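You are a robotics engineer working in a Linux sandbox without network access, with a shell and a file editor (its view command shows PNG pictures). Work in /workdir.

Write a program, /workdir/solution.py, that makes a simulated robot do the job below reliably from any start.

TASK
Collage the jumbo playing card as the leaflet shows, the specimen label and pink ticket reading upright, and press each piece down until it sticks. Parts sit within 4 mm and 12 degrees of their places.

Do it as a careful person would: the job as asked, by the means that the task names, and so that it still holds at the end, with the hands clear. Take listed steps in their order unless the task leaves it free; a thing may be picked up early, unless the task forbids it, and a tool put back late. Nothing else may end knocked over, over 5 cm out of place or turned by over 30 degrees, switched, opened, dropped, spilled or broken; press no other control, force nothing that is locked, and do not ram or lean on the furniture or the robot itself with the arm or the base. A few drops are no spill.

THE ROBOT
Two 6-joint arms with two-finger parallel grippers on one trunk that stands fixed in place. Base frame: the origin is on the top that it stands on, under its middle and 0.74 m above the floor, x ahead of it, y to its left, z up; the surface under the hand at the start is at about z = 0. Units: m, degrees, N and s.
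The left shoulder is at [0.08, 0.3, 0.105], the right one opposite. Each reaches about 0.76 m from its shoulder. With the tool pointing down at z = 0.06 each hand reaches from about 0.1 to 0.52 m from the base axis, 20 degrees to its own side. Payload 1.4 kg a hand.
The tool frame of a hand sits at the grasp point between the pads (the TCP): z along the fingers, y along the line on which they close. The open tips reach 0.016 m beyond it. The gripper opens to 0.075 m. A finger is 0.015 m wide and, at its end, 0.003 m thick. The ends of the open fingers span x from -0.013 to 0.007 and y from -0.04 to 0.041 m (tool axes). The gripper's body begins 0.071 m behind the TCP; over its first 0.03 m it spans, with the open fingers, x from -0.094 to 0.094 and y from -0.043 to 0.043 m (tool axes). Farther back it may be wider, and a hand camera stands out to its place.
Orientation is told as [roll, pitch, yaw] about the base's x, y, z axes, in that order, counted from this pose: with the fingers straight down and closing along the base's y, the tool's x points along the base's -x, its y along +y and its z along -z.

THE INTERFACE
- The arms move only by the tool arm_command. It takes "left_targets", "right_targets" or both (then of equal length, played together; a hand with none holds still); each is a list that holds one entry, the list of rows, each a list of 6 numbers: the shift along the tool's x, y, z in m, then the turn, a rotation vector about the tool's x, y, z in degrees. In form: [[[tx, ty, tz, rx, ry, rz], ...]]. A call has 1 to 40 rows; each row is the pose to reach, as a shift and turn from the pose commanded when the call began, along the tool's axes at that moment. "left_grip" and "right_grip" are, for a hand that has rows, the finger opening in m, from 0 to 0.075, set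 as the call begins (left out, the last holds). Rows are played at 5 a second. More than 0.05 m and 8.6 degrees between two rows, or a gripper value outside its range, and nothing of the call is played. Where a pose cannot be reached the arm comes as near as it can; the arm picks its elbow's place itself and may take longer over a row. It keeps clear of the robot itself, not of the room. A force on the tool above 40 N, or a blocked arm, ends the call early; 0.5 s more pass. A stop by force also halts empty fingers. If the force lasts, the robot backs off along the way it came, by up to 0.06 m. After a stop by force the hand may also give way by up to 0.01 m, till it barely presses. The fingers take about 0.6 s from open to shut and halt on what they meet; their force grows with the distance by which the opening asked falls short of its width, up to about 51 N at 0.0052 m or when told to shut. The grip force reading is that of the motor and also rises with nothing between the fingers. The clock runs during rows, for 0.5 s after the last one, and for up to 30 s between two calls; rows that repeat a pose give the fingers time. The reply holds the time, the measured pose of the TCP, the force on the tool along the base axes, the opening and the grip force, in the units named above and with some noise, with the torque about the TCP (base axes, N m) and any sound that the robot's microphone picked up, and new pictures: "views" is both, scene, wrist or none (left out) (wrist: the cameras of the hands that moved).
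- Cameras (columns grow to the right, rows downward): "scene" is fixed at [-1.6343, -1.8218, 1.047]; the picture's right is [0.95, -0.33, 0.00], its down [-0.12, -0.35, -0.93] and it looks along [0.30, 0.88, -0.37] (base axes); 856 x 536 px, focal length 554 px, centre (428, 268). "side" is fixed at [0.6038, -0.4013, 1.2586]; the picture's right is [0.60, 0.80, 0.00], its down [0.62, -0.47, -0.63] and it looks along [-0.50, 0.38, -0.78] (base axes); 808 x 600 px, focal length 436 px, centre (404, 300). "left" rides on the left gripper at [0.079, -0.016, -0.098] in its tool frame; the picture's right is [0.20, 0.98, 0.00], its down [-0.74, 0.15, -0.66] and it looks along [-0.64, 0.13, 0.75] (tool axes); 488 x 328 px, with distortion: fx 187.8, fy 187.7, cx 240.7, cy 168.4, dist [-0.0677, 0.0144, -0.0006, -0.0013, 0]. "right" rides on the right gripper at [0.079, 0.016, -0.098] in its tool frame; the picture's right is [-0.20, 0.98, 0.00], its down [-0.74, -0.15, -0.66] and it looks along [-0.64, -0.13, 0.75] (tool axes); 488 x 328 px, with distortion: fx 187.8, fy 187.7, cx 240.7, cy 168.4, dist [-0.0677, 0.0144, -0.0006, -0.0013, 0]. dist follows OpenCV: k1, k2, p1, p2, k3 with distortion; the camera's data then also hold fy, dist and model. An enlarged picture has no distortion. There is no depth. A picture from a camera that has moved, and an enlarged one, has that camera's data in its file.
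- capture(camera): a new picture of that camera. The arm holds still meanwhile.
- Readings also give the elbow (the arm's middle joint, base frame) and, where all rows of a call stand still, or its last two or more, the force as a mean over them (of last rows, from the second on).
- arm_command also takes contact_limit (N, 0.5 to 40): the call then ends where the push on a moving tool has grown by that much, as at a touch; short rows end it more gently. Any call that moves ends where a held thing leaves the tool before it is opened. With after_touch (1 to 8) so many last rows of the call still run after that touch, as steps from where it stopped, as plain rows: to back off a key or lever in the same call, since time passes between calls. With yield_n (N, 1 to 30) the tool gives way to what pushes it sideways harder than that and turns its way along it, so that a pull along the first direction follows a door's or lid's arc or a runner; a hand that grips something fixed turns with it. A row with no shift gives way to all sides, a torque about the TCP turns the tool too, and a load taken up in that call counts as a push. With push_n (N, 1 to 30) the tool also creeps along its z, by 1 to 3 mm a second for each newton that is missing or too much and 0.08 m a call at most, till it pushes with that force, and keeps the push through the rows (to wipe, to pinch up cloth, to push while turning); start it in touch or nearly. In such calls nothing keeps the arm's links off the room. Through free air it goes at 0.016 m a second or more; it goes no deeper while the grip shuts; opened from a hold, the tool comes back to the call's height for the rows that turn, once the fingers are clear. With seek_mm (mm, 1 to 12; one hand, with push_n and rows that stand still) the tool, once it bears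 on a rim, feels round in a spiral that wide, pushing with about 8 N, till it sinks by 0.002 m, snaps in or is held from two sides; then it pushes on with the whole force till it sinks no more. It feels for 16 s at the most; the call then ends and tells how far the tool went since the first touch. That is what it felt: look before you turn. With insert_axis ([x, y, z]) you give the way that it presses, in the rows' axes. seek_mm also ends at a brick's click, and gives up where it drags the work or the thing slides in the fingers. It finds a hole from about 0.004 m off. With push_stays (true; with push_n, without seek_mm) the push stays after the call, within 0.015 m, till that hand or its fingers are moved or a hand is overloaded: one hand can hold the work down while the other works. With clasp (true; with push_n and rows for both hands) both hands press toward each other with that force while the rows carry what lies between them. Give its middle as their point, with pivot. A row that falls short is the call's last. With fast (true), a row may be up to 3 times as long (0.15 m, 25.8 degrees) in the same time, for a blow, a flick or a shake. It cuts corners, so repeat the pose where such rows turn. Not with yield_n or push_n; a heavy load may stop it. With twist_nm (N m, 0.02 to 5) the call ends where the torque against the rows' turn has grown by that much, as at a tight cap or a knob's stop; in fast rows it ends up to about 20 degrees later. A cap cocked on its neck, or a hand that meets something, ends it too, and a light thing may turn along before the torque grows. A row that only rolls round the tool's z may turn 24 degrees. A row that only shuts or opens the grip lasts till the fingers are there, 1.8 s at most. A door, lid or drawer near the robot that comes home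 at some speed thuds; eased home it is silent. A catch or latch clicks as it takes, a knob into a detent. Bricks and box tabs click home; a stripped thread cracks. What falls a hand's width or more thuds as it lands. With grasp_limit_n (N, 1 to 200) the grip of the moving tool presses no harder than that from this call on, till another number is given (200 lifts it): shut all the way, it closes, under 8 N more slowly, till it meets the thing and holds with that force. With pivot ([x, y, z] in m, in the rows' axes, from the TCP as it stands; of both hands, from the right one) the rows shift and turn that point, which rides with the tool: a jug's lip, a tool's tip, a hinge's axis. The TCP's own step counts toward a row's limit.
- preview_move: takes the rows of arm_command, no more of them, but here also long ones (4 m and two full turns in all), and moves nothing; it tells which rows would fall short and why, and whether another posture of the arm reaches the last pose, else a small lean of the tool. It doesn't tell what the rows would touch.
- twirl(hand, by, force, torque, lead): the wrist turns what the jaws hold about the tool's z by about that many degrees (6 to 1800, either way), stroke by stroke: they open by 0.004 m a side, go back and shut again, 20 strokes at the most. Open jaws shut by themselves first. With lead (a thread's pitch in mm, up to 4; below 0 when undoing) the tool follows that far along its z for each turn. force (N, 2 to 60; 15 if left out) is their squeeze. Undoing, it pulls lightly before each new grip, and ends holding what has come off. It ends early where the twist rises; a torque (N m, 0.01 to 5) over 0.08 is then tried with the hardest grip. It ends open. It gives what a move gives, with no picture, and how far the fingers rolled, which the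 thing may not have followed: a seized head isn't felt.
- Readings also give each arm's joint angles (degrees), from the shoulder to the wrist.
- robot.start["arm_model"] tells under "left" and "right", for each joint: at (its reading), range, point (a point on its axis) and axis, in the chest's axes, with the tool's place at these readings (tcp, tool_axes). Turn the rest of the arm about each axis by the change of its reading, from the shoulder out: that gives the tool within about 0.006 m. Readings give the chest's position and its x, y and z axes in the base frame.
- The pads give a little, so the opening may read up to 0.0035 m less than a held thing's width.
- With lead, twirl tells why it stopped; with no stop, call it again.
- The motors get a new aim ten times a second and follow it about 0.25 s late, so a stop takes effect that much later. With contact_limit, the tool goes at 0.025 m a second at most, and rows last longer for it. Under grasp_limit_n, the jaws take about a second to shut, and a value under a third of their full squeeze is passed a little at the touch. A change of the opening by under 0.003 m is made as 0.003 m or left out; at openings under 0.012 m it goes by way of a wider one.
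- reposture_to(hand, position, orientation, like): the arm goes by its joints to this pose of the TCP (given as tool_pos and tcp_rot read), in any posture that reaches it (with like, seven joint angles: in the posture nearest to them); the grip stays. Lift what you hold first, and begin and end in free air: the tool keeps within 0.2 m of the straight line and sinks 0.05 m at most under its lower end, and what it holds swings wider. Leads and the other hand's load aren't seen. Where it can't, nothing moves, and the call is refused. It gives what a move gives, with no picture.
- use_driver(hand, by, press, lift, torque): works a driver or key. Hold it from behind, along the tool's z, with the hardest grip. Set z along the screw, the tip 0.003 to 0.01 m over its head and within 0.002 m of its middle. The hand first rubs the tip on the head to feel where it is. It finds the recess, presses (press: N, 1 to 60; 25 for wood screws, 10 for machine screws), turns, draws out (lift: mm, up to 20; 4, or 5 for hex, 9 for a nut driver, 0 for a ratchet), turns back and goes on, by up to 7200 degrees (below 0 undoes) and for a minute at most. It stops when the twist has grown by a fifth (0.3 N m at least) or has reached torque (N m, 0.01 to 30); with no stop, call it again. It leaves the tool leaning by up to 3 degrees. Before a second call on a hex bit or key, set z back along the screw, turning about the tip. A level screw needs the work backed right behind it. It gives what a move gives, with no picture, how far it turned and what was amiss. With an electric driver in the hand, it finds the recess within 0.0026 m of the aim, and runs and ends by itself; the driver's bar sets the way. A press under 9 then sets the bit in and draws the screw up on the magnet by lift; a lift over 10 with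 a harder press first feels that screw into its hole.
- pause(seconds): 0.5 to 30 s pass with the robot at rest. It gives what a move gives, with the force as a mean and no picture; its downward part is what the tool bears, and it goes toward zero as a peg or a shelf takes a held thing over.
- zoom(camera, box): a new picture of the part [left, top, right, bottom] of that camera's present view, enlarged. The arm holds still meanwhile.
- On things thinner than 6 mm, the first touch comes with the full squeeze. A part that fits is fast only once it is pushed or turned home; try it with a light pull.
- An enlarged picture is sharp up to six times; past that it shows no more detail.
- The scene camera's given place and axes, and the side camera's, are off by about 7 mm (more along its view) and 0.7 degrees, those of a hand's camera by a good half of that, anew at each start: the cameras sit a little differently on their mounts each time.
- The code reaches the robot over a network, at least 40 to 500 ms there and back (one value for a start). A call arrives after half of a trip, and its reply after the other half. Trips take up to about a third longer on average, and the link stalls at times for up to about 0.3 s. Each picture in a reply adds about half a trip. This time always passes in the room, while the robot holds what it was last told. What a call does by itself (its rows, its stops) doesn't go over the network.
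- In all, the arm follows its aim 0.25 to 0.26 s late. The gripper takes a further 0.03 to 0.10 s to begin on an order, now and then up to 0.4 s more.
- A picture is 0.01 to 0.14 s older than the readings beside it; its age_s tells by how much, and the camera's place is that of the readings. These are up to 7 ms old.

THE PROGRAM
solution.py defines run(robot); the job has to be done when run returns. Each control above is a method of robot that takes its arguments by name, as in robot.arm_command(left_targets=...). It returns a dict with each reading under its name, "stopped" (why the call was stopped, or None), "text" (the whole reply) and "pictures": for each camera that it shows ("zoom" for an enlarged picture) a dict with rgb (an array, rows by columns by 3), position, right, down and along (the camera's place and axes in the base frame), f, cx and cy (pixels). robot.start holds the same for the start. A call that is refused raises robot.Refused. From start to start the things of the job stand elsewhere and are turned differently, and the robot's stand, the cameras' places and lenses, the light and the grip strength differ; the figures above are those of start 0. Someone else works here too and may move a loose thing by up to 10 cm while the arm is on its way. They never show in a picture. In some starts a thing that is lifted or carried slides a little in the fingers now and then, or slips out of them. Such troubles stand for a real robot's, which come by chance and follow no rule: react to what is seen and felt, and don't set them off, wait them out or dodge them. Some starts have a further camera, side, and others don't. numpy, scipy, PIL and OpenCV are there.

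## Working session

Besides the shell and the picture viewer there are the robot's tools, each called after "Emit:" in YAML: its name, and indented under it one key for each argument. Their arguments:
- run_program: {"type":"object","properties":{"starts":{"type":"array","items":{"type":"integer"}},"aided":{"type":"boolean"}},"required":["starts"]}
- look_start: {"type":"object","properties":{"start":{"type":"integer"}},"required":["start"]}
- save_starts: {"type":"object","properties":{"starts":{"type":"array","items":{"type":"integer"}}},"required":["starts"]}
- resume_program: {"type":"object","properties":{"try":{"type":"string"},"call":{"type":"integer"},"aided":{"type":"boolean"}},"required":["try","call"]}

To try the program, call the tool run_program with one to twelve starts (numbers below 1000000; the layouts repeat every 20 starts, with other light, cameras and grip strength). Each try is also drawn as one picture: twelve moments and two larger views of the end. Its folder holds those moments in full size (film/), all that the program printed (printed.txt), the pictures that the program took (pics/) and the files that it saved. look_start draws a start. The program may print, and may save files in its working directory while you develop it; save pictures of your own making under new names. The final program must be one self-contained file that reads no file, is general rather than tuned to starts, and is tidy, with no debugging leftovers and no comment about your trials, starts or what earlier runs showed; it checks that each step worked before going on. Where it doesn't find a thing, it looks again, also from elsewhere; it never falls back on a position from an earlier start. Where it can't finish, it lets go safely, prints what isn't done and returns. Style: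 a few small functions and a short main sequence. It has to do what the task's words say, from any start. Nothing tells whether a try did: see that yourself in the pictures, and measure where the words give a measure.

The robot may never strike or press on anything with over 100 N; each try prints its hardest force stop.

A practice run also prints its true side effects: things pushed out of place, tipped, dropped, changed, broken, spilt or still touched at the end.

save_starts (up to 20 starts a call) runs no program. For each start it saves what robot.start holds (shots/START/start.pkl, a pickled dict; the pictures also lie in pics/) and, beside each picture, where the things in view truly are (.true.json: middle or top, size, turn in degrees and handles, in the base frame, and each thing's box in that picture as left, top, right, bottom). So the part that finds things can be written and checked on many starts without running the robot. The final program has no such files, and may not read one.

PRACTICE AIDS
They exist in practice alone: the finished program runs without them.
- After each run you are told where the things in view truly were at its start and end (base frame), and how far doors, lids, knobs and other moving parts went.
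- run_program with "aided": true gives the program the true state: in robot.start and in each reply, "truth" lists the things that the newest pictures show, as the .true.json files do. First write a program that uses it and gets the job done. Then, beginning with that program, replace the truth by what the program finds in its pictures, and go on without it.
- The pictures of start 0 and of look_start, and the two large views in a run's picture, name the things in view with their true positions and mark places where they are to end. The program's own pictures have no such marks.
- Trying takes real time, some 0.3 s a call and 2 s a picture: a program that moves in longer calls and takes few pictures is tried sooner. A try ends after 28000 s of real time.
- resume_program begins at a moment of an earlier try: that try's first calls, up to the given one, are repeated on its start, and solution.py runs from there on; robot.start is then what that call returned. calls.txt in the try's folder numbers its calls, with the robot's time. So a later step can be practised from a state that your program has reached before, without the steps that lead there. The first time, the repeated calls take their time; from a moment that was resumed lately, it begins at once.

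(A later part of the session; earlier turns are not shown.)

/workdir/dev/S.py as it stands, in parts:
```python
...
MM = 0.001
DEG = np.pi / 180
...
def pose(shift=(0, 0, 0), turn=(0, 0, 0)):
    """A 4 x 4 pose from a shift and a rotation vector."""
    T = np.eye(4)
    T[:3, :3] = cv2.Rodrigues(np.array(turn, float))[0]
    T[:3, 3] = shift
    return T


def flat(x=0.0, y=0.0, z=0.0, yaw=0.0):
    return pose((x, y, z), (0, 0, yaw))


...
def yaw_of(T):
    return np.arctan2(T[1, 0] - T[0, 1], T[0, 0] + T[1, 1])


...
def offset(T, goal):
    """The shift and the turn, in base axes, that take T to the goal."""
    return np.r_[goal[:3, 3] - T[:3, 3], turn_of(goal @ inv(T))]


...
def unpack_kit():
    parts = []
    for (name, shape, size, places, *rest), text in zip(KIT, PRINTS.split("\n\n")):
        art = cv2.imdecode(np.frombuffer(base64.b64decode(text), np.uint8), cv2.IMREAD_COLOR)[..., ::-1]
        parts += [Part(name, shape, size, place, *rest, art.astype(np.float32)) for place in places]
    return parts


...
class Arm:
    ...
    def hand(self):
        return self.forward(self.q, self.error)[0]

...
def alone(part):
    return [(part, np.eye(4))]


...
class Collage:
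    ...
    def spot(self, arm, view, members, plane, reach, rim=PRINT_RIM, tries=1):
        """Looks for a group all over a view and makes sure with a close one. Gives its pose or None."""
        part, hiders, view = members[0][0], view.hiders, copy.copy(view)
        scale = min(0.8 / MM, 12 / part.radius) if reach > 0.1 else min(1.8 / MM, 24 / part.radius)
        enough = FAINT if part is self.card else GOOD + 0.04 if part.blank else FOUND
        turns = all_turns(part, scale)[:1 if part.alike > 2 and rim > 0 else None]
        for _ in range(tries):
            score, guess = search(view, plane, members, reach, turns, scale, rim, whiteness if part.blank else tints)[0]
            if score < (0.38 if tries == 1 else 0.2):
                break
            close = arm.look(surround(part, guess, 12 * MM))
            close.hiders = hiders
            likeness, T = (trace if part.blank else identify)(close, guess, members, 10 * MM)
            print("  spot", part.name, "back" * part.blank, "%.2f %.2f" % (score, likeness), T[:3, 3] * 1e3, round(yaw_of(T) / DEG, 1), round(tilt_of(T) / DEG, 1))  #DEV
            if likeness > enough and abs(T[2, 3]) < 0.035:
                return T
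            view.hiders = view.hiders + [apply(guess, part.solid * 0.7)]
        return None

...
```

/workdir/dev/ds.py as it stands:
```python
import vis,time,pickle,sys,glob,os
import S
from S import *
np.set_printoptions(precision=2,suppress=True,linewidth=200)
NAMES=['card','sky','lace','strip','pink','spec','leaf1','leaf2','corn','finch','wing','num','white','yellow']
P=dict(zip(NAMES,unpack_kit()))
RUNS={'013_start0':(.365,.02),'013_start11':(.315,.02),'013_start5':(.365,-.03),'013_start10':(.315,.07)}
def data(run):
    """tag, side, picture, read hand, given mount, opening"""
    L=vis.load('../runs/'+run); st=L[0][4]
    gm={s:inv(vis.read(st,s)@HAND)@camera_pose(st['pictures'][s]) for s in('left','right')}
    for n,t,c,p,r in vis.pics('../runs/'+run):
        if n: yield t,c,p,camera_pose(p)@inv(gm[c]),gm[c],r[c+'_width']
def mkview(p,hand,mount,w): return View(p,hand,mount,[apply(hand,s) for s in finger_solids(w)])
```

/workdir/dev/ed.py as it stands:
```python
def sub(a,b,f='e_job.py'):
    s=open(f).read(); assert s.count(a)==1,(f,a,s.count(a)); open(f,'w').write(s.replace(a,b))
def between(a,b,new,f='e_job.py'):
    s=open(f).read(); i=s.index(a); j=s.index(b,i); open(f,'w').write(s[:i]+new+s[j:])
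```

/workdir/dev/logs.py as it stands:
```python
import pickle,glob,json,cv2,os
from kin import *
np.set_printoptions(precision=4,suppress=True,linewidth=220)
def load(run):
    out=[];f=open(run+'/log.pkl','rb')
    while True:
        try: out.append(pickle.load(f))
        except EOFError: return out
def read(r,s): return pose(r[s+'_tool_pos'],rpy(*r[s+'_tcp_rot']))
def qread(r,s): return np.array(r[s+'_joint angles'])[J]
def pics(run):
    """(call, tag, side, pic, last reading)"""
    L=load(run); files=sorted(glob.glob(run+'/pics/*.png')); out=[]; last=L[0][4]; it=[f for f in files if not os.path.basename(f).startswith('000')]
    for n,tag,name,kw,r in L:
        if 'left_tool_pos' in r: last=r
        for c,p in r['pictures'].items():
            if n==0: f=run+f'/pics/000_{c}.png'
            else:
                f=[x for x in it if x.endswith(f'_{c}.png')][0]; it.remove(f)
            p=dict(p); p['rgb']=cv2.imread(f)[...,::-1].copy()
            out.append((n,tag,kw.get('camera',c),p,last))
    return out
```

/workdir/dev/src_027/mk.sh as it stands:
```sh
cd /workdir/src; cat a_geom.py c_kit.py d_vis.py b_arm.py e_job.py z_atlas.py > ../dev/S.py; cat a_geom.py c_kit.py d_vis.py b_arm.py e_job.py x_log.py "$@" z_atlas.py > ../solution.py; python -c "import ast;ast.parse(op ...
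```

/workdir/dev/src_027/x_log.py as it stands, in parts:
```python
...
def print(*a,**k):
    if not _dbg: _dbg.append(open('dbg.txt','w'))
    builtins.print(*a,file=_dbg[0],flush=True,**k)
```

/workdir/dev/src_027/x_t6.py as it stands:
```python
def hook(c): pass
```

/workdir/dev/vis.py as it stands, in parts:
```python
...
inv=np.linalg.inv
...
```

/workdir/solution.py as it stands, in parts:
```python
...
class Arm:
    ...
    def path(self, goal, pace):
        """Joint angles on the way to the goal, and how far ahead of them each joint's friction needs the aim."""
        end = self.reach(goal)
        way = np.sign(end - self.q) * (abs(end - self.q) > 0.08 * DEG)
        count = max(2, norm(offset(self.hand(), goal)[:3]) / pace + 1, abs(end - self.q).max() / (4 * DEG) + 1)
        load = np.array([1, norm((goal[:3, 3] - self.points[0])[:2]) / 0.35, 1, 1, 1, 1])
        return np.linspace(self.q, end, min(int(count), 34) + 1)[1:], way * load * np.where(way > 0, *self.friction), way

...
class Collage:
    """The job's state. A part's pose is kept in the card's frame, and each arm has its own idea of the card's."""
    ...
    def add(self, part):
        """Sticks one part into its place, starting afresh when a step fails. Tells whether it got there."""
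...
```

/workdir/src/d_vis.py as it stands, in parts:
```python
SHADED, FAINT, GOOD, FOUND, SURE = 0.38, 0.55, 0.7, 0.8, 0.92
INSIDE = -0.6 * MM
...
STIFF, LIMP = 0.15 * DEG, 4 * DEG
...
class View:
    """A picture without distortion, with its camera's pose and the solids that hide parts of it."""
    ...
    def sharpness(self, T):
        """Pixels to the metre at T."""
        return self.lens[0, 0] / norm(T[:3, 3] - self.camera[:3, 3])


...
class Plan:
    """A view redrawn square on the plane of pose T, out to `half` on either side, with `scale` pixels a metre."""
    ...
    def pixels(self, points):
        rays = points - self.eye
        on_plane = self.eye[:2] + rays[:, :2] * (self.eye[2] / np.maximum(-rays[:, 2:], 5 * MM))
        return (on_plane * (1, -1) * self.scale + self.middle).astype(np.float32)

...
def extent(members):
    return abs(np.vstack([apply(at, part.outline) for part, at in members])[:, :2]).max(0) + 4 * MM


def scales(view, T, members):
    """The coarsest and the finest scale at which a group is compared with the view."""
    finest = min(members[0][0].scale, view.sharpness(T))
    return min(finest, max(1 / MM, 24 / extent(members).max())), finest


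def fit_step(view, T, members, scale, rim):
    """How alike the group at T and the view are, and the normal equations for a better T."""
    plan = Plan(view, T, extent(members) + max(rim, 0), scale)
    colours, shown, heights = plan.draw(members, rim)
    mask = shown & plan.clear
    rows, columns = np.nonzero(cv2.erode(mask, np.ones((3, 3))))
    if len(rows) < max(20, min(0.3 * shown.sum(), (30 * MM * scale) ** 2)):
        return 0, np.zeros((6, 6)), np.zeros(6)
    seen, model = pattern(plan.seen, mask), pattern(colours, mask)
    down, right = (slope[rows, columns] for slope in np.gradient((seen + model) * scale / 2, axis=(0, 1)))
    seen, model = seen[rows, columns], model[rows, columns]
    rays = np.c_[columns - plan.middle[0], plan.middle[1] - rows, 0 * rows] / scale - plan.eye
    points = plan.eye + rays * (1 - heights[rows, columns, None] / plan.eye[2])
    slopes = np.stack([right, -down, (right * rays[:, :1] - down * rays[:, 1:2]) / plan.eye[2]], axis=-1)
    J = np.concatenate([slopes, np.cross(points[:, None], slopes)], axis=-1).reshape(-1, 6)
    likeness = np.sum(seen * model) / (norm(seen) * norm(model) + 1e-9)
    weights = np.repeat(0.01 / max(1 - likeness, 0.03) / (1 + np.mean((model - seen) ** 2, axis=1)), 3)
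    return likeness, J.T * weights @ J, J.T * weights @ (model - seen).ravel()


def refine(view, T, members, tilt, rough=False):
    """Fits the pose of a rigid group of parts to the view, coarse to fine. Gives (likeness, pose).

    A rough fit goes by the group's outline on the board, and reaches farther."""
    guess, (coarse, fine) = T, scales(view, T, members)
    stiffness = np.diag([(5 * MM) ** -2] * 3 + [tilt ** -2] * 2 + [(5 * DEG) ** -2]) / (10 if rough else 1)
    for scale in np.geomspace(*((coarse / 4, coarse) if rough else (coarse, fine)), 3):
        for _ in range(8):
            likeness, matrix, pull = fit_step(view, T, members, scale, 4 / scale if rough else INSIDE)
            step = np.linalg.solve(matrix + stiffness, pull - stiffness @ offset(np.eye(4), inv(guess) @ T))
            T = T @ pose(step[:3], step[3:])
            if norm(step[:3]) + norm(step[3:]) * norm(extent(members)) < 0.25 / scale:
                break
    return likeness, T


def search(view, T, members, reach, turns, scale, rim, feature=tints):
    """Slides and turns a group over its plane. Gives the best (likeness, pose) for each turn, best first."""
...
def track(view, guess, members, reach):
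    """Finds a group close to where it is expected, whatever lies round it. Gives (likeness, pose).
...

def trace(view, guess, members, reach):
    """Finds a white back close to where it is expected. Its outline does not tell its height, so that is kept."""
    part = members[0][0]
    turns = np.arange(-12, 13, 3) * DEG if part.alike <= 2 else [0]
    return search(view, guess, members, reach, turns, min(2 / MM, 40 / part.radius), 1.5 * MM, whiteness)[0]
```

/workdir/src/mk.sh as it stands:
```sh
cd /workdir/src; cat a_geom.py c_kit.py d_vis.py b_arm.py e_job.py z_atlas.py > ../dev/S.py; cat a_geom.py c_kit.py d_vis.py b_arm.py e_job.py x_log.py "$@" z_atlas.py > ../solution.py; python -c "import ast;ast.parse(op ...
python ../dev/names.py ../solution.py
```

View /tmp/a.png

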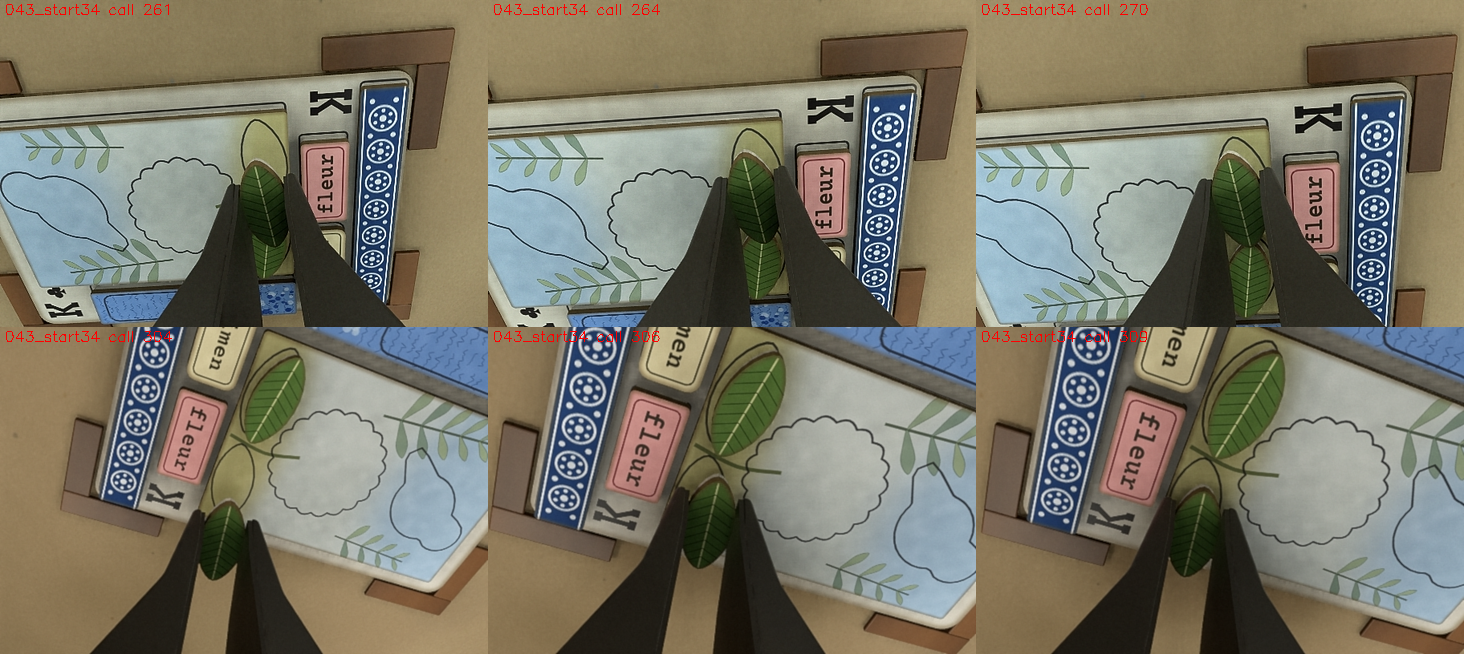

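```bash
cd /workdir/dev; cat > jump.py <<'EOF'
import sys,re,glob,numpy as np,collections
np.set_printoptions(precision=1,suppress=True,linewidth=200)
N=collections.Counter(); out=[]
for pat in sys.argv[1:]:
  for f in sorted(glob.glob('/workdir/runs/%s*/dbg.txt'%pat)):
    cur=None; H=[]
    for l in open(f):
        m=re.match(r'(\S.*?) (left|right) \[',l)
        if m and not l.startswith(('mount','card')): cur=m[1]; H=[]
        m=re.search(r'like (\S+) +both.*held \[(.*?)\] \[(.*?)\]',l)
        if m: H.append([float(x) for x in (m[2]+' '+m[1]).split()])
        m=re.search(r'CHECK (.*?) \[(.*?)\]',l)
        if m and H:
            H=np.array(H); N[cur]+=1; g=np.array([float(x) for x in m[2].split()])
            if np.ptp(H[:,:3],axis=0).max()>1.2 or np.hypot(*g[:2])>2.1: print(f.split('/')[3],cur,'held',H[0,:3],H[-1,:3],'like',H[0,3],H[-1,3],'check',g)
            H=[]
print(sum(N.values()))
EOF
python jump.py 043 042 027 026 036
```

```text
043_start25 leaf held [0.  0.3 4.5] [-1.3  0.5  6.3] like 0.92 0.9 check [-1.6 -0.7  1.2]
043_start34 leaf held [-0.8  0.1  5.1] [ 2.9 -0.6 -0.2] like 0.94 0.95 check [4.2 0.4 0.4]
043_start34 leaf held [-0.3 -0.5  5.1] [-2.1 -0.4  4.3] like 0.97 0.9 check [3.4 0.2 1. ]
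043_start34 finch held [0.4 0.2 3.6] [0.3 0.2 3.6] like 0.95 0.97 check [-2.6  0.5  0.6]
043_start34 yellow centre held [-0.2 -0.1  4.6] [ 0.4 -0.2  3.7] like 0.9 0.91 check [-0.1 -0.8  1. ]
027_start44 leaf held [0.8 1.2 3.5] [0.9 1.3 3.4] like 0.97 0.96 check [-3.7 -2.7  0.7]
027_start52 leaf held [0.6 0.3 3.4] [-1.7  0.2  3.2] like 0.97 0.91 check [-1.2 -0.7  0.6]
027_start62 leaf held [ 7.2 -0.1 -1.4] [ 2.9 -0.8 -5.1] like 0.97 0.9 check [-0.3 -0.1  1. ]
027_start63 leaf held [-0.4 -0.4  3. ] [ 2.3  0.1 -1.1] like 0.94 0.95 check [-1.9 -1.1  0.8]
027_start63 leaf held [0.3 0.3 3. ] [-0.2  0.4  3.8] like 0.96 0.93 check [4.5 3.3 0.7]
027_start83 leaf held [ 6.9 -0.3 -1.1] [ 5.6 -0.6 -2.9] like 0.97 0.96 check [ 5.1 -1.5  1.5]
026_start40 leaf held [-1.7 -0.   1.6] [-0.5  0.2  3.4] like 0.86 0.93 check [ 0.1 -1.   0.3]
026_start43 leaf held [-1.2 -0.1 -0.5] [ 0.7 -0.   0.4] like 0.89 0.95 check [ 1.8 -2.   1.3]
026_start45 leaf held [5.2 0.2 1.8] [0.3 0.2 1.9] like 0.95 0.94 check [ 0.8 -0.7  0.5]
026_start47 leaf held [5.3 0.2 2.5] [-0.3  0.3  1.1] like 0.96 0.96 check [-0.5  0.5  0.8]
026_start50 cornflower held [ 0.3 -0.   3.1] [0.4 0.  3.1] like 0.96 0.96 check [ 1.  -2.6  0.5]
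026_start50 wing held [0.2 0.1 3. ] [0.3 0.1 3. ] like 0.97 0.97 check [0.5 0.2 2.6]
026_start51 leaf held [ 2.1 -0.1  1.5] [0.9 0.2 3.2] like 0.96 0.95 check [1.2 0.4 0.4]
026_start63 leaf held [0.8 0.4 3.9] [ 3.7 -0.2 -0.2] like 0.96 0.96 check [0.1 0.5 0.8]
026_start63 wing held [-0.   0.   3.2] [ 0.3 -0.1  2.8] like 0.97 0.97 check [ 3.8 -2.4  0. ]
036_start0 leaf held [-2.1  0.1  5.2] [0.4 0.1 5.2] like 0.9 0.95 check [ 0.5 -0.8  0.8]
395
```

```bash
cd /workdir/dev; cat replay2.py; cat m9.py
```

```text
"""replays a run's log through S.py and dumps the inputs of every identify call"""
from ds import *
import copy
run=sys.argv[1]; L=vis.load(run); files=[f for f in sorted(glob.glob(run+'/pics/*_zoom.png'))]
class Fake:
    def __init__(s): s.start=L[0][4]; s.n=1; s.k=0; [p.update(rgb=np.zeros((328,488,3))) for p in s.start['pictures'].values()]
    def __getattr__(s,name):
        def call(**kw):
            n,t,nm,k,r=L[s.n]; s.n+=1; assert nm==name,(n,nm,name)
            if nm=='zoom': r['pictures']['zoom']['rgb']=cv2.imread(files[s.k])[...,::-1]; s.k+=1
            return r
        return call
rb=Fake(); c=Collage(rb); D=[]; allp=[c.card]+c.parts; old=S.identify
def tr(view,guess,members,reach):
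    r=old(view,guess,members,reach); v=copy.copy(view); v.rgb=v.rgb.astype(np.uint8); v.hiders=list(v.hiders)
    D.append((rb.n,v,guess,[(allp.index(p),a) for p,a in members],reach,r)); return r
def stop(s): raise SystemExit
S.Collage.let_go=stop
S.identify=tr; S.print=lambda *a,**k:0
try:
    for arm in c.arms: c.find_card(arm)
    for part in c.parts:
        c.add(part)
except BaseException as e: print('end',repr(e),rb.n)
pickle.dump(D,open(sys.argv[2],'wb')); print(len(D))
from ds import *
allp=unpack_kit()
for f in ('trk12','trk00'):
  D=pickle.load(open(f+'.pkl','rb'))
  for k,rec in enumerate(D):
    n,v,guess,m=rec[:4]; mem=[(allp[i],a) for i,a in m]
    if m[0][0]==0 or D[k+1][0]!=n or (inv(v.hand)@rec[-1][1])[2,3]>-0.005 or k+3<len(D) and D[k+2][3][0][0]==m[0][0]: continue
    v.rgb=v.rgb.astype('f'); l,T=track(v,guess,mem,8*MM); card=D[k+1][-1][1]; rel=inv(card)@T; e=apply(inv(card),v.camera[:3,3]); z=mem[0][0].place[2,3]
    p=e+(rel[:3,3]-e)*(e[2]-z)/(e[2]-rel[2,3]); T2=card@flat(*p,yaw_of(rel))
    _,M,_=fit_step(v,T,mem,scales(v,T,mem)[1],INSIDE); sd=np.sqrt(np.diag(inv(M)))*[1e3,1e3,1e3,57,57,57]
    out=[]
    for tilt in (0.02,0.1,0.3,1.5):
        l2,T3=refine(v,T2,mem,tilt*DEG); r=inv(T2)@T3; out.append('%.3f %5.2f %5.2f'%(l2,r[2,3]*1e3,tilt_of(r)/DEG))
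    print('%-8s'%mem[0][0].name[:8],'sd',sd[2:5],' | '.join(out))
```

```bash
cd /workdir/dev; cat > replay3.py <<'EOF'
"""replays a run with its own solution.py and dumps the held views"""
import sys,glob,pickle,copy,cv2,numpy as np,types,os
from logs import load
run=os.path.abspath(sys.argv[1]); L=load(run); files=sorted(glob.glob(run+'/pics/*_zoom.png'),key=lambda f:int(f.split('/')[-1].split('_')[0]))
S=types.ModuleType('S2'); exec(open(run+'/solution.py').read(),S.__dict__); S.print=lambda *a,**k:0
class Fake:
    class Refused(Exception): pass
    def __init__(s): s.start=L[0][4]; s.n=1; s.k=0; [p.update(rgb=np.zeros((328,488,3))) for p in s.start['pictures'].values()]
    def __getattr__(s,name):
        def call(**kw):
            n,t,nm,k,r=L[s.n]; s.n+=1; assert nm==name,(n,nm,name)
            if nm=='zoom': r=copy.deepcopy(r); r['pictures']['zoom']['rgb']=cv2.imread(files[s.k])[...,::-1]; s.k+=1
            return r
        return call
rb=Fake(); c=S.Collage(rb); D=[]; old=c.follow; oldlay=c.lay; cur=[None]
def lay(arm,part,held):
    cur[0]=held; 
    try: oldlay(arm,part,held)
    finally: cur[0]=None
def follow(arm,view,part,guess,reach,enough):
    T=old(arm,view,part,guess,reach,enough)
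    if cur[0] is not None:
        v=dict(view.__dict__); v['rgb']=v['rgb'].astype(np.uint8); v['hiders']=list(v['hiders'])
        D.append(dict(n=rb.n,view=v,part=c.parts.index(part),held=cur[0],guess=guess,T=T,card=arm.card,stuck=[at for _,at in c.stuck]))
    return T
c.lay=lay; c.follow=follow
try:
    for part in c.parts: c.add(part)
except BaseException as e: print('end',repr(e),rb.n)
pickle.dump(D,open(sys.argv[2],'wb')); print(run,len(D),rb.n,len(L))
EOF
export OMP_NUM_THREADS=1 OPENBLAS_NUM_THREADS=1; mkdir -p hv; time (for s in 34 25 20 22; do echo $s; done | xargs -P2 -I{} python replay3.py ../runs/043_start{} hv/{}.pkl)
```

```text
/workdir/runs/043_start25 44 470 471
/workdir/runs/043_start34 51 606 607
/workdir/runs/043_start20 44 491 492
/workdir/runs/043_start22 46 515 516
real	5m8.359s
user	9m23.948s
sys	0m17.844s
```

```bash
cd /workdir/dev; cat > h1.py <<'EOF'
from ds import *
parts=unpack_kit()[1:]
def views(names=None):
    for f in sorted(glob.glob('hv/*.pkl')):
        for d in pickle.load(open(f,'rb')):
            p=parts[d['part']]
            if names and p.name not in names: continue
            v=View.__new__(View); v.__dict__=dict(d['view']); v.rgb=v.rgb.astype('f'); yield f[3:-4],d,v,p
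if __name__=='__main__':
  ims=[]
  for s,d,v,p in views(['leaf']):
    g=v.hand@d['held']; m=alone(p); fine=scales(v,g,m)[1]
    l0=fit_step(v,g,m,fine,INSIDE)[0]; l1,T1=refine(v,g,m,STIFF); l2=fit_step(v,d['T'],m,fine,INSIDE)[0]
    o=lambda T:offset(d['held'],inv(v.hand)@T)[:3]*1e3
    print(s,d['n'],'raw %.2f stiff %.2f'%(l0,l1),o(T1).round(1),'run %.2f'%l2,o(d['T']).round(1),'px/mm %.1f'%(v.sharpness(g)/1e3))
    if s=='34' and len(ims)<12:
        pl=Plan(v,T1,extent(m),10/MM); im=np.clip(pl.seen*2,0,255); im[pl.clear==0]*=0.3
        cv2.polylines(im,[pl.pixels(p.outline).astype(np.int32)],True,(255,0,0)); ims.append(im)
  while len(ims)%4: ims.append(ims[0]*0)
  cv2.imwrite('/tmp/a.png',np.vstack([np.hstack(ims[i:i+4]) for i in range(0,len(ims),4)])[...,::-1].astype(np.uint8))
EOF
python h1.py
```

```text
20 204 raw 0.43 stiff 0.95 [ 0.9  0.2 -0.4] run 0.95 [ 0.9  0.3 -0.4] px/mm 4.1
20 206 raw 0.46 stiff 0.95 [ 1.   0.2 -0.5] run 0.95 [ 1.   0.2 -0.6] px/mm 4.5
20 214 raw 0.47 stiff 0.95 [ 0.7  0.3 -0.2] run 0.95 [ 0.8  0.2 -0.3] px/mm 4.6
20 217 raw 0.43 stiff 0.92 [-1.5  0.2 -0.5] run 0.95 [ 0.9  0.2 -0.4] px/mm 4.6
20 245 raw 0.41 stiff 0.93 [0.8 0.3 0.2] run 0.93 [0.9 0.3 0.1] px/mm 4.1
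20 248 raw 0.41 stiff 0.92 [0.8 0.3 0.2] run 0.92 [0.9 0.3 0.1] px/mm 4.5
20 255 raw 0.33 stiff 0.93 [0.7 0.4 0.3] run 0.93 [0.9 0.3 0.2] px/mm 4.5
20 257 raw 0.42 stiff 0.93 [ 1.1  0.2 -0.2] run 0.93 [ 1.2  0.2 -0.3] px/mm 4.6
20 259 raw 0.39 stiff 0.93 [ 1.2  0.2 -0.3] run 0.93 [ 1.3  0.2 -0.4] px/mm 4.6
22 221 raw 0.17 stiff 0.94 [ 0.  -0.5 -0.1] run 0.94 [ 0.1 -0.5 -0.2] px/mm 4.2
22 223 raw 0.22 stiff 0.94 [-0.2 -0.5  0.1] run 0.94 [-0.  -0.5 -0.1] px/mm 4.5
22 225 raw 0.21 stiff 0.94 [-0.1 -0.5 -0. ] run 0.94 [ 0.1 -0.5 -0.2] px/mm 4.6
22 252 raw 0.34 stiff 0.96 [ 0.4 -0.4 -0.3] run 0.96 [ 0.4 -0.4 -0.3] px/mm 4.2
22 254 raw 0.35 stiff 0.96 [ 0.3 -0.4 -0.2] run 0.96 [ 0.3 -0.4 -0.2] px/mm 4.5
22 256 raw 0.38 stiff 0.96 [ 0.3 -0.4 -0.1] run 0.96 [ 0.3 -0.4 -0.2] px/mm 4.6
25 227 raw 0.60 stiff 0.92 [-1.   0.2  0.3] run 0.92 [-1.   0.2  0.3] px/mm 4.1
25 229 raw 0.60 stiff 0.93 [-1.   0.2  0.3] run 0.93 [-1.   0.2  0.2] px/mm 4.3
25 231 raw 0.58 stiff 0.93 [-1.   0.2  0.3] run 0.93 [-0.9  0.2  0.1] px/mm 4.5
25 255 raw 0.47 stiff 0.92 [-1.   0.3  0.4] run 0.92 [-1.   0.3  0.4] px/mm 4.1
25 257 raw 0.45 stiff 0.91 [-0.6  0.3 -0.1] run 0.91 [-2.3  0.5  2.1] px/mm 4.4
25 262 raw 0.50 stiff 0.90 [-0.7  0.3 -0.1] run 0.90 [-2.3  0.5  2.1] px/mm 4.5
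34 227 raw 0.44 stiff 0.97 [-0.8  0.2  0. ] run 0.97 [-0.9  0.2  0.1] px/mm 4.2
34 229 raw 0.45 stiff 0.97 [-1.   0.2  0.2] run 0.97 [-0.9  0.2  0.2] px/mm 4.2
34 232 raw 0.43 stiff 0.96 [-1.   0.2  0.3] run 0.96 [-0.9  0.2  0.2] px/mm 4.6
34 262 raw 0.71 stiff 0.94 [-0.6  0.1  0.1] run 0.94 [-0.5  0.1  0.1] px/mm 4.0
34 265 raw 0.74 stiff 0.95 [-0.6  0.2  0.3] run 0.91 [ 0.6 -0.6 -5.3] px/mm 4.3
34 271 raw 0.73 stiff 0.95 [-0.7  0.2  0.4] run 0.95 [ 2.9 -0.5 -4.9] px/mm 4.4
34 273 raw 0.74 stiff 0.95 [-0.7  0.2  0.4] run 0.95 [ 3.  -0.6 -5. ] px/mm 4.5
34 277 raw 0.72 stiff 0.95 [-0.6  0.1  0.2] run 0.96 [ 3.1 -0.6 -5.1] px/mm 4.4
34 280 raw 0.73 stiff 0.95 [-0.5  0.1  0.1] run 0.95 [ 3.1 -0.6 -5.2] px/mm 4.5
34 305 raw 0.39 stiff 0.97 [-0.2 -0.5  0.7] run 0.97 [-0.2 -0.5  0.6] px/mm 3.9
34 307 raw 0.37 stiff 0.85 [ 3.1 -0.3 -0.5] run 0.92 [-2.  -0.4 -0.3] px/mm 4.4
34 310 raw 0.35 stiff 0.85 [ 3.1 -0.4 -0.5] run 0.90 [-2.1 -0.4 -0.2] px/mm 4.3
34 357 raw 0.66 stiff 0.97 [-0.3 -0.3  0. ] run 0.97 [-0.3 -0.3 -0. ] px/mm 3.9
34 359 raw 0.69 stiff 0.97 [-0.3 -0.2 -0. ] run 0.97 [-0.2 -0.2 -0.1] px/mm 4.3
34 362 raw 0.68 stiff 0.86 [ 2.9 -0.1 -1. ] run 0.97 [-0.2 -0.2 -0.2] px/mm 4.4
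```

```bash
cd /workdir/dev; export OMP_NUM_THREADS=1 OPENBLAS_NUM_THREADS=1; cat > h2.py <<'EOF'
from h1 import *
cv2.setNumThreads(1)
K=float(sys.argv[1]); names=sys.argv[2].split(',') if len(sys.argv)>2 else ['leaf']
def mk(K):
    def scales(view,T,members):
        finest=min(members[0][0].scale,view.sharpness(T)); return min(finest,max(1/MM,K/extent(members).max())),finest
    return scales
rng=np.random.default_rng(0); E=[]; t=time.time()
for s,d,v,p in views(names):
    g=v.hand@d['held']; m=alone(p); S.scales=mk(200)
    l0,T0=max((refine(v,g@flat(x*MM),m,STIFF) for x in(-1,0,1)),key=lambda f:f[0]); S.scales=mk(K); row=[]
    for sd in (0.4,0.4,2.5):
        G=T0@pose(rng.normal(size=3)*(sd,0.3,0.4+sd/5)*MM,rng.normal(size=3)*(0.2,0.2,1)*DEG)
        l,T=track(v,G,m,8*MM); e=norm(offset(T0,T)[:3])*1e3; row.append(e)
        if e>1.2: print(s,d['n'],p.name,sd,'true %.3f got %.3f'%(l0,l),(offset(np.eye(4),inv(T0)@T)*[1e3,1e3,1e3,57,57,57]).round(1))
    E.append(row)
E=np.array(E); print('K',K,'bad',(E>1.2).sum(0),'of',len(E),'median',np.median(E),'t',(time.time()-t)/E.size)
EOF
(python h2.py 24 > /tmp/o1; python h2.py 48 > /tmp/o3) & (python h2.py 36 > /tmp/o2; python h2.py 60 >/tmp/o4); wait; cat /tmp/o1 /tmp/o2 /tmp/o3 /tmp/o4
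```

```text
25 257 leaf 0.4 true 0.908 got 0.912 [ 1.7 -0.2  2.3  1.1 -1.7 -0.2]
34 262 leaf 0.4 true 0.937 got 0.911 [-0.6  0.6 -4.7 -1.6  3.6  0.6]
34 307 leaf 0.4 true 0.970 got 0.919 [-2.2  0.1 -0.4 -0.1  0.  -0. ]
34 307 leaf 0.4 true 0.970 got 0.919 [-2.4  0.  -0.2  0.1  0.2  0. ]
34 307 leaf 2.5 true 0.970 got 0.919 [-2.1  0.1 -0.6 -0.2 -0.2 -0. ]
34 310 leaf 0.4 true 0.969 got 0.900 [-2.5  0.  -0.  -0.1  0.3  0. ]
34 310 leaf 0.4 true 0.969 got 0.854 [ 3.1  0.1 -0.9 -0.2 -0.2  0. ]
34 310 leaf 2.5 true 0.969 got 0.855 [ 3.1  0.1 -0.9 -0.1  0.   0.1]
K 24.0 bad [4 2 2] of 36 median 0.25751803963987235 t 0.2796207622245506
25 257 leaf 0.4 true 0.908 got 0.912 [ 1.7 -0.2  2.3  1.  -1.7 -0.2]
34 280 leaf 2.5 true 0.951 got 0.951 [-3.7  0.7 -5.4 -2.1  4.7  0.7]
K 36.0 bad [1 0 1] of 36 median 0.23733496937511855 t 0.27791732108151473
25 257 leaf 0.4 true 0.908 got 0.912 [ 1.7 -0.2  2.3  1.  -1.7 -0.2]
K 48.0 bad [1 0 0] of 36 median 0.24033463917010267 t 0.38067888992804066
25 257 leaf 0.4 true 0.908 got 0.912 [ 1.7 -0.2  2.3  1.1 -1.7 -0.2]
K 60.0 bad [1 0 0] of 36 median 0.23937270450238257 t 0.3584870762295193
```

```bash
cd /workdir/dev; export OMP_NUM_THREADS=1 OPENBLAS_NUM_THREADS=1; N="pink ticket,specimen label,cornflower,finch,wing,number label,white flower,yellow centre,script strip,lace border"; python h2.py 24 "$N" > /tmp/o1 & python h2.py 48 "$N" > /tmp/o2; wait; cat /tmp/o1 /tmp/o2
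```

```text
20 335 finch 0.4 true 0.104 got 0.951 [-2.2 -0.5  2.8 -0.3 -0.2 -1.4]
20 335 finch 0.4 true 0.104 got 0.949 [-2.3 -0.2  2.6  0.1 -0.  -1.6]
20 335 finch 2.5 true 0.104 got 0.950 [-2.3 -0.3  2.7 -0.  -0.2 -1.7]
20 337 finch 0.4 true 0.116 got 0.946 [-2.  -0.6  2.9 -0.3  0.1 -1.5]
20 337 finch 0.4 true 0.116 got 0.947 [-2.  -0.5  2.8  0.  -0.3 -2.1]
20 337 finch 2.5 true 0.116 got 0.946 [-1.9 -0.8  3.  -0.6  0.  -1.2]
20 339 finch 0.4 true 0.123 got 0.949 [-1.9 -0.7  3.   0.  -0.1 -1.8]
20 339 finch 0.4 true 0.123 got 0.949 [-1.9 -0.8  3.1  0.  -0.2 -1.9]
20 339 finch 2.5 true 0.123 got 0.950 [-1.9 -0.8  3.1 -0.1 -0.2 -1.8]
K 24.0 bad [3 3 3] of 134 median 0.0992250435960647 t 0.30671437462764
20 335 finch 0.4 true 0.104 got 0.951 [-2.2 -0.5  2.8 -0.3 -0.2 -1.4]
20 335 finch 0.4 true 0.104 got 0.949 [-2.3 -0.2  2.6  0.1 -0.  -1.6]
20 335 finch 2.5 true 0.104 got 0.950 [-2.3 -0.4  2.7 -0.  -0.2 -1.7]
20 337 finch 0.4 true 0.116 got 0.946 [-2.  -0.6  2.9 -0.3  0.1 -1.5]
20 337 finch 0.4 true 0.116 got 0.947 [-2.  -0.5  2.8  0.  -0.3 -2.1]
20 337 finch 2.5 true 0.116 got 0.945 [-1.9 -0.8  3.  -0.6  0.  -1.2]
20 339 finch 0.4 true 0.123 got 0.949 [-1.9 -0.7  3.   0.  -0.1 -1.8]
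20 339 finch 0.4 true 0.123 got 0.949 [-1.9 -0.8  3.1  0.  -0.2 -1.9]
20 339 finch 2.5 true 0.123 got 0.950 [-1.9 -0.8  3.1 -0.1 -0.2 -1.8]
K 48.0 bad [3 3 3] of 134 median 0.09769254703769688 t 0.34716962937691914
```

```bash
cd /workdir/src; cat > /tmp/e.py <<'EOF'
from ed import *
between('def scales(','def fit_step','''def scales(view, T, members, pixels=48):
    """The coarsest and the finest scale at which a group is compared with the view."""
    finest = min(members[0][0].scale, view.sharpness(T))
    return min(finest, max(1 / MM, pixels / extent(members).max())), finest


''','d_vis.py')
sub('guess, (coarse, fine) = T, scales(view, T, members)','guess, (coarse, fine) = T, scales(view, T, members, 24 if rough else 48)','d_vis.py')
sub('''def trace(view,''','''def either_way(view, fit, members, likely):
    """The better of a fit and its half turn. If the print hardly tells them apart, the one nearer the likely pose."""
    fits = fit, track(view, fit[1] @ flat(yaw=np.pi), members, 2 * MM)
    return max(fits, key=lambda fit: fit[0] + 0.006 * np.cos(yaw_of(inv(likely) @ fit[1])))


def trace(view,''','d_vis.py')
sub('''            print("  spot", part.name''','''            if likeness > GOOD and part.alike == 2 and not part.blank:
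                likeness, T = either_way(close, (likeness, T), members, arm.card @ part.place)
            print("  spot", part.name''')
EOF
PYTHONPATH=../dev python /tmp/e.py; sh mk.sh x_t6.py; cd ../dev; cat > h3.py <<'EOF'
from h1 import *
for s,d,v,p in views(['wing']):
    a=track(v,d['T'],alone(p),2*MM); b=track(v,d['T']@flat(yaw=np.pi),alone(p),2*MM); print(s,d['n'],'as run %.3f turned %.3f'%(a[0],b[0]),offset(a[1],b[1])[:3]*1e3)
EOF
python h3.py
```

```text
20 372 as run 0.967 turned 0.965 [ 0.69 -0.36  0.01]
20 375 as run 0.963 turned 0.961 [ 0.69 -0.36 -0.01]
20 381 as run 0.964 turned 0.959 [ 0.68 -0.33  0.05]
22 374 as run 0.981 turned 0.974 [ 0.73 -0.4  -0.07]
22 376 as run 0.982 turned 0.978 [ 0.75 -0.42 -0.1 ]
22 382 as run 0.979 turned 0.973 [ 0.76 -0.44 -0.16]
22 384 as run 0.979 turned 0.975 [ 0.74 -0.41 -0.09]
22 388 as run 0.978 turned 0.975 [ 0.75 -0.42 -0.14]
22 391 as run 0.981 turned 0.976 [ 0.73 -0.4  -0.08]
25 348 as run 0.961 turned 0.961 [ 0.71 -0.31 -0.03]
25 350 as run 0.965 turned 0.968 [ 0.66 -0.27  0.03]
25 352 as run 0.962 turned 0.965 [ 0.67 -0.27  0.07]
34 482 as run 0.966 turned 0.970 [ 0.68 -0.33  0.06]
34 485 as run 0.965 turned 0.970 [ 0.67 -0.31  0.09]
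34 491 as run 0.964 turned 0.970 [ 0.66 -0.29  0.12]
```

Emit:
run_program:
  starts: [36,37,38,39,46,49]

```text
start 36: the program ran to its end; ended at 861 s after 423 calls; force stops 0; side effects: none; picture: runs/044_start36/film.png
truly, at the start (base frame, m): sky panel middle [0.385, 0.16, 0.02], turned -90.0 degrees; blue script strip middle [0.385, 0.25, 0.02], turned -90.0 degrees; lace border middle [0.215, 0.185, 0.02], turned -90.0 degrees; finch cutout middle [0.4, -0.104, 0.02], turned -90.0 degrees; large cornflower middle [0.4, -0.185, 0.02], turned -90.0 degrees; small white flower middle [0.31, -0.175, 0.02], turned -90.0 degrees; king of clubs card middle [0.315, 0.02, 0.011], turned -90.0 degrees; collage project board middle [0.315, 0.02, 0.009], turned -90.0 degrees; collage leaflet middle [0.585, 0.02, 0.133], turned -90.0 degrees; theater project board middle [0.51, 0.02, -0.205], turned -90.0 degrees
truly, at the end (base frame, m): sky panel middle [0.328, 0.013, 0.014], turned -90.0 degrees; blue script strip middle [0.32, 0.052, 0.014], turned -90.0 degrees; lace border middle [0.26, 0.022, 0.014], turned -90.0 degrees; pink ticket middle [0.276, 0.007, 0.014], turned -90.0 degrees; finch cutout middle [0.352, 0.012, 0.018], turned -90.0 degrees; large cornflower middle [0.315, 0.013, 0.018], turned -90.0 degrees; leaf cutout middle [0.293, 0.0, 0.018], turned -82.0 degrees; leaf cutout middle [0.293, 0.027, 0.018], turned -98.0 degrees; bird number label middle [0.333, 0.052, 0.018], turned 0.0 degrees; wing cutout middle [0.35, 0.012, 0.022], turned -50.0 degrees; small white flower middle [0.316, 0.013, 0.022], turned -90.0 degrees; yellow flower center middle [0.316, 0.013, 0.026], turned -91.0 degrees; king of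 clubs card middle [0.314, 0.02, 0.011], turned -90.0 degrees; collage project board middle [0.315, 0.02, 0.009], turned -90.0 degrees

start 37: the program ran to its end; ended at 937 s after 477 calls; force stops 0; side effects: none; picture: runs/044_start37/film.png
truly, at the start (base frame, m): sky panel middle [0.435, 0.16, 0.02], turned -90.0 degrees; blue script strip middle [0.435, 0.25, 0.02], turned -90.0 degrees; lace border middle [0.265, 0.185, 0.02], turned -90.0 degrees; specimen label middle [0.33, 0.16, 0.02], turned -90.0 degrees; pink ticket middle [0.33, 0.24, 0.02], turned -90.0 degrees; finch cutout middle [0.45, -0.104, 0.02], turned -90.0 degrees; large cornflower middle [0.45, -0.185, 0.02], turned -90.0 degrees; bird number label middle [0.29, 0.3, 0.02], turned 0.0 degrees; wing cutout middle [0.36, -0.105, 0.02], turned -70.0 degrees; small white flower middle [0.36, -0.175, 0.02], turned -90.0 degrees; yellow flower center middle [0.36, -0.24, 0.02], turned -90.0 degrees; king of clubs card middle [0.365, 0.02, 0.011], turned -90.0 degrees; collage project board middle [0.365, 0.02, 0.009], turned -90.0 degrees; collage leaflet middle [0.635, 0.02, 0.133], turned -90.0 degrees
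truly, at the end (base frame, m): sky panel middle [0.378, 0.012, 0.014], turned -90.0 degrees; blue script strip middle [0.371, 0.051, 0.014], turned -90.0 degrees; lace border middle [0.31, 0.02, 0.014], turned -90.0 degrees; specimen label middle [0.326, 0.04, 0.014], turned -90.0 degrees; pink ticket middle [0.326, 0.005, 0.014], turned -89.0 degrees; finch cutout middle [0.402, 0.01, 0.018], turned -90.0 degrees; large cornflower middle [0.367, 0.012, 0.018], turned -90.0 degrees; leaf cutout middle [0.344, -0.002, 0.018], turned -82.0 degrees; leaf cutout middle [0.343, 0.026, 0.018], turned -98.0 degrees; bird number label middle [0.383, 0.051, 0.018], turned 0.0 degrees; wing cutout middle [0.4, 0.01, 0.022], turned -50.0 degrees; small white flower middle [0.367, 0.011, 0.022], turned -90.0 degrees; yellow flower center middle [0.366, 0.011, 0.026], turned -90.0 degrees; collage project board middle [0.365, 0.02, 0.009], turned -90.0 degrees; king of clubs card middle [0.364, 0.019, 0.011], turned -90.0 degrees

start 38: the program ran to its end; ended at 1076 s after 477 calls; force stops 0; side effects: none; picture: runs/044_start38/film.png
truly, at the start (base frame, m): sky panel middle [0.385, 0.21, 0.02], turned -90.0 degrees; blue script strip middle [0.385, 0.3, 0.02], turned -90.0 degrees; finch cutout middle [0.4, -0.054, 0.02], turned -90.0 degrees; large cornflower middle [0.4, -0.135, 0.02], turned -90.0 degrees; small white flower middle [0.31, -0.125, 0.02], turned -90.0 degrees; king of clubs card middle [0.315, 0.07, 0.011], turned -90.0 degrees; collage project board middle [0.315, 0.07, 0.009], turned -90.0 degrees; collage leaflet middle [0.585, 0.07, 0.133], turned -90.0 degrees; grooved wall middle [0.44, -0.264, -0.167], turned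 90.0 degrees; theater project board middle [0.51, 0.07, -0.205], turned -90.0 degrees
truly, at the end (base frame, m): sky panel middle [0.327, 0.061, 0.014], turned -90.0 degrees; blue script strip middle [0.32, 0.102, 0.014], turned -90.0 degrees; lace border middle [0.261, 0.07, 0.014], turned -90.0 degrees; specimen label middle [0.276, 0.09, 0.014], turned -90.0 degrees; finch cutout middle [0.352, 0.061, 0.018], turned -90.0 degrees; large cornflower middle [0.316, 0.061, 0.018], turned -90.0 degrees; leaf cutout middle [0.292, 0.075, 0.018], turned -98.0 degrees; leaf cutout middle [0.292, 0.047, 0.018], turned -82.0 degrees; bird number label middle [0.332, 0.101, 0.018], turned 0.0 degrees; wing cutout middle [0.35, 0.06, 0.022], turned -50.0 degrees; small white flower middle [0.316, 0.061, 0.022], turned -90.0 degrees; yellow flower center middle [0.316, 0.062, 0.026], turned -90.0 degrees; grooved wall middle [0.44, -0.264, -0.167], turned 90.0 degrees; collage project board middle [0.315, 0.07, 0.009], turned -90.0 degrees; king of clubs card middle [0.314, 0.069, 0.011], turned -90.0 degrees

start 39: the program ran to its end; ended at 848 s after 482 calls; force stops 0; side effects: none; picture: runs/044_start39/film.png
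truly, at the start (base frame, m): sky panel middle [0.385, 0.16, 0.02], turned -90.0 degrees; blue script strip middle [0.385, 0.25, 0.02], turned -90.0 degrees; finch cutout middle [0.4, -0.104, 0.02], turned -90.0 degrees; large cornflower middle [0.4, -0.185, 0.02], turned -90.0 degrees; yellow flower center middle [0.31, -0.24, 0.02], turned -90.0 degrees; grooved wall middle [0.44, -0.314, -0.167], turned 90.0 degrees; king of clubs card middle [0.315, 0.02, 0.011], turned -90.0 degrees; collage project board middle [0.315, 0.02, 0.009], turned -90.0 degrees; collage leaflet middle [0.585, 0.02, 0.133], turned -90.0 degrees; theater project board middle [0.51, 0.02, -0.205], turned -90.0 degrees
truly, at the end (base frame, m): sky panel middle [0.328, 0.013, 0.014], turned -90.0 degrees; blue script strip middle [0.321, 0.053, 0.014], turned -90.0 degrees; pink ticket middle [0.275, 0.007, 0.014], turned -90.0 degrees; finch cutout middle [0.351, 0.011, 0.018], turned -90.0 degrees; large cornflower middle [0.317, 0.013, 0.018], turned -90.0 degrees; leaf cutout middle [0.293, -0.002, 0.018], turned -82.0 degrees; leaf cutout middle [0.292, 0.026, 0.018], turned -98.0 degrees; bird number label middle [0.332, 0.052, 0.018], turned 0.0 degrees; wing cutout middle [0.351, 0.011, 0.022], turned -50.0 degrees; small white flower middle [0.317, 0.012, 0.022], turned -90.0 degrees; yellow flower center middle [0.317, 0.013, 0.026], turned -90.0 degrees; grooved wall middle [0.44, -0.314, -0.167], turned 90.0 degrees; king of clubs card middle [0.314, 0.02, 0.011], turned -90.0 degrees; collage project board middle [0.315, 0.02, 0.009], turned -90.0 degrees

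start 46: the program ran to its end; ended at 984 s after 510 calls; force stops 0; side effects: none; picture: runs/044_start46/film.png
truly, at the start (base frame, m): sky panel middle [0.435, 0.16, 0.02], turned -90.0 degrees; blue script strip middle [0.435, 0.25, 0.02], turned -90.0 degrees; lace border middle [0.265, 0.185, 0.02], turned -90.0 degrees; specimen label middle [0.33, 0.16, 0.02], turned -90.0 degrees; pink ticket middle [0.33, 0.24, 0.02], turned -90.0 degrees; finch cutout middle [0.45, -0.104, 0.02], turned -90.0 degrees; large cornflower middle [0.45, -0.185, 0.02], turned -90.0 degrees; bird number label middle [0.29, 0.3, 0.02], turned 0.0 degrees; wing cutout middle [0.36, -0.105, 0.02], turned -70.0 degrees; small white flower middle [0.36, -0.175, 0.02], turned -90.0 degrees; yellow flower center middle [0.36, -0.24, 0.02], turned -90.0 degrees; king of clubs card middle [0.365, 0.02, 0.011], turned -90.0 degrees; collage project board middle [0.365, 0.02, 0.009], turned -90.0 degrees; grooved wall middle [0.49, -0.314, -0.167], turned 90.0 degrees; collage leaflet middle [0.636, 0.074, 0.133], turned -90.0 degrees
truly, at the end (base frame, m): sky panel middle [0.378, 0.012, 0.014], turned -90.0 degrees; blue script strip middle [0.369, 0.052, 0.014], turned -90.0 degrees; lace border middle [0.311, 0.021, 0.014], turned -90.0 degrees; specimen label middle [0.325, 0.041, 0.014], turned -90.0 degrees; pink ticket middle [0.326, 0.007, 0.014], turned -90.0 degrees; finch cutout middle [0.402, 0.012, 0.018], turned -91.0 degrees; large cornflower middle [0.367, 0.012, 0.018], turned -90.0 degrees; leaf cutout middle [0.342, -0.002, 0.018], turned -82.0 degrees; leaf cutout middle [0.343, 0.027, 0.018], turned -98.0 degrees; bird number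 label middle [0.382, 0.053, 0.018], turned 0.0 degrees; wing cutout middle [0.4, 0.01, 0.022], turned -50.0 degrees; small white flower middle [0.367, 0.013, 0.022], turned -91.0 degrees; yellow flower center middle [0.366, 0.013, 0.026], turned -90.0 degrees; grooved wall middle [0.49, -0.314, -0.167], turned 90.0 degrees; king of clubs card middle [0.364, 0.02, 0.011], turned -90.0 degrees; collage project board middle [0.365, 0.02, 0.009], turned -90.0 degrees

start 49: the program ran to its end; ended at 1215 s after 637 calls; force stops 0; side effects: none; picture: runs/044_start49/film.png
truly, at the start (base frame, m): sky panel middle [0.435, 0.16, 0.02], turned -90.0 degrees; blue script strip middle [0.435, 0.25, 0.02], turned -90.0 degrees; lace border middle [0.265, 0.185, 0.02], turned -90.0 degrees; specimen label middle [0.33, 0.16, 0.02], turned -90.0 degrees; pink ticket middle [0.33, 0.24, 0.02], turned -90.0 degrees; finch cutout middle [0.45, -0.104, 0.02], turned -90.0 degrees; large cornflower middle [0.45, -0.185, 0.02], turned -90.0 degrees; bird number label middle [0.29, 0.3, 0.02], turned 0.0 degrees; wing cutout middle [0.36, -0.105, 0.02], turned -70.0 degrees; small white flower middle [0.36, -0.175, 0.02], turned -90.0 degrees; yellow flower center middle [0.36, -0.24, 0.02], turned -90.0 degrees; king of clubs card middle [0.365, 0.02, 0.011], turned -90.0 degrees; collage project board middle [0.365, 0.02, 0.009], turned -90.0 degrees; collage leaflet middle [0.635, 0.02, 0.133], turned -90.0 degrees
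truly, at the end (base frame, m): sky panel middle [0.377, 0.012, 0.014], turned -90.0 degrees; blue script strip middle [0.37, 0.051, 0.014], turned -90.0 degrees; lace border middle [0.31, 0.02, 0.014], turned -90.0 degrees; specimen label middle [0.326, 0.04, 0.014], turned -90.0 degrees; pink ticket middle [0.326, 0.006, 0.014], turned -90.0 degrees; finch cutout middle [0.402, 0.011, 0.018], turned -90.0 degrees; large cornflower middle [0.366, 0.012, 0.018], turned -90.0 degrees; leaf cutout middle [0.343, -0.003, 0.018], turned -82.0 degrees; leaf cutout middle [0.342, 0.025, 0.018], turned -98.0 degrees; bird number label middle [0.381, 0.051, 0.018], turned 0.0 degrees; wing cutout middle [0.401, 0.01, 0.022], turned -50.0 degrees; small white flower middle [0.366, 0.012, 0.022], turned -90.0 degrees; yellow flower center middle [0.365, 0.011, 0.026], turned -90.0 degrees; collage project board middle [0.365, 0.02, 0.009], turned -90.0 degrees; king of clubs card middle [0.364, 0.019, 0.011], turned -90.0 degrees
```

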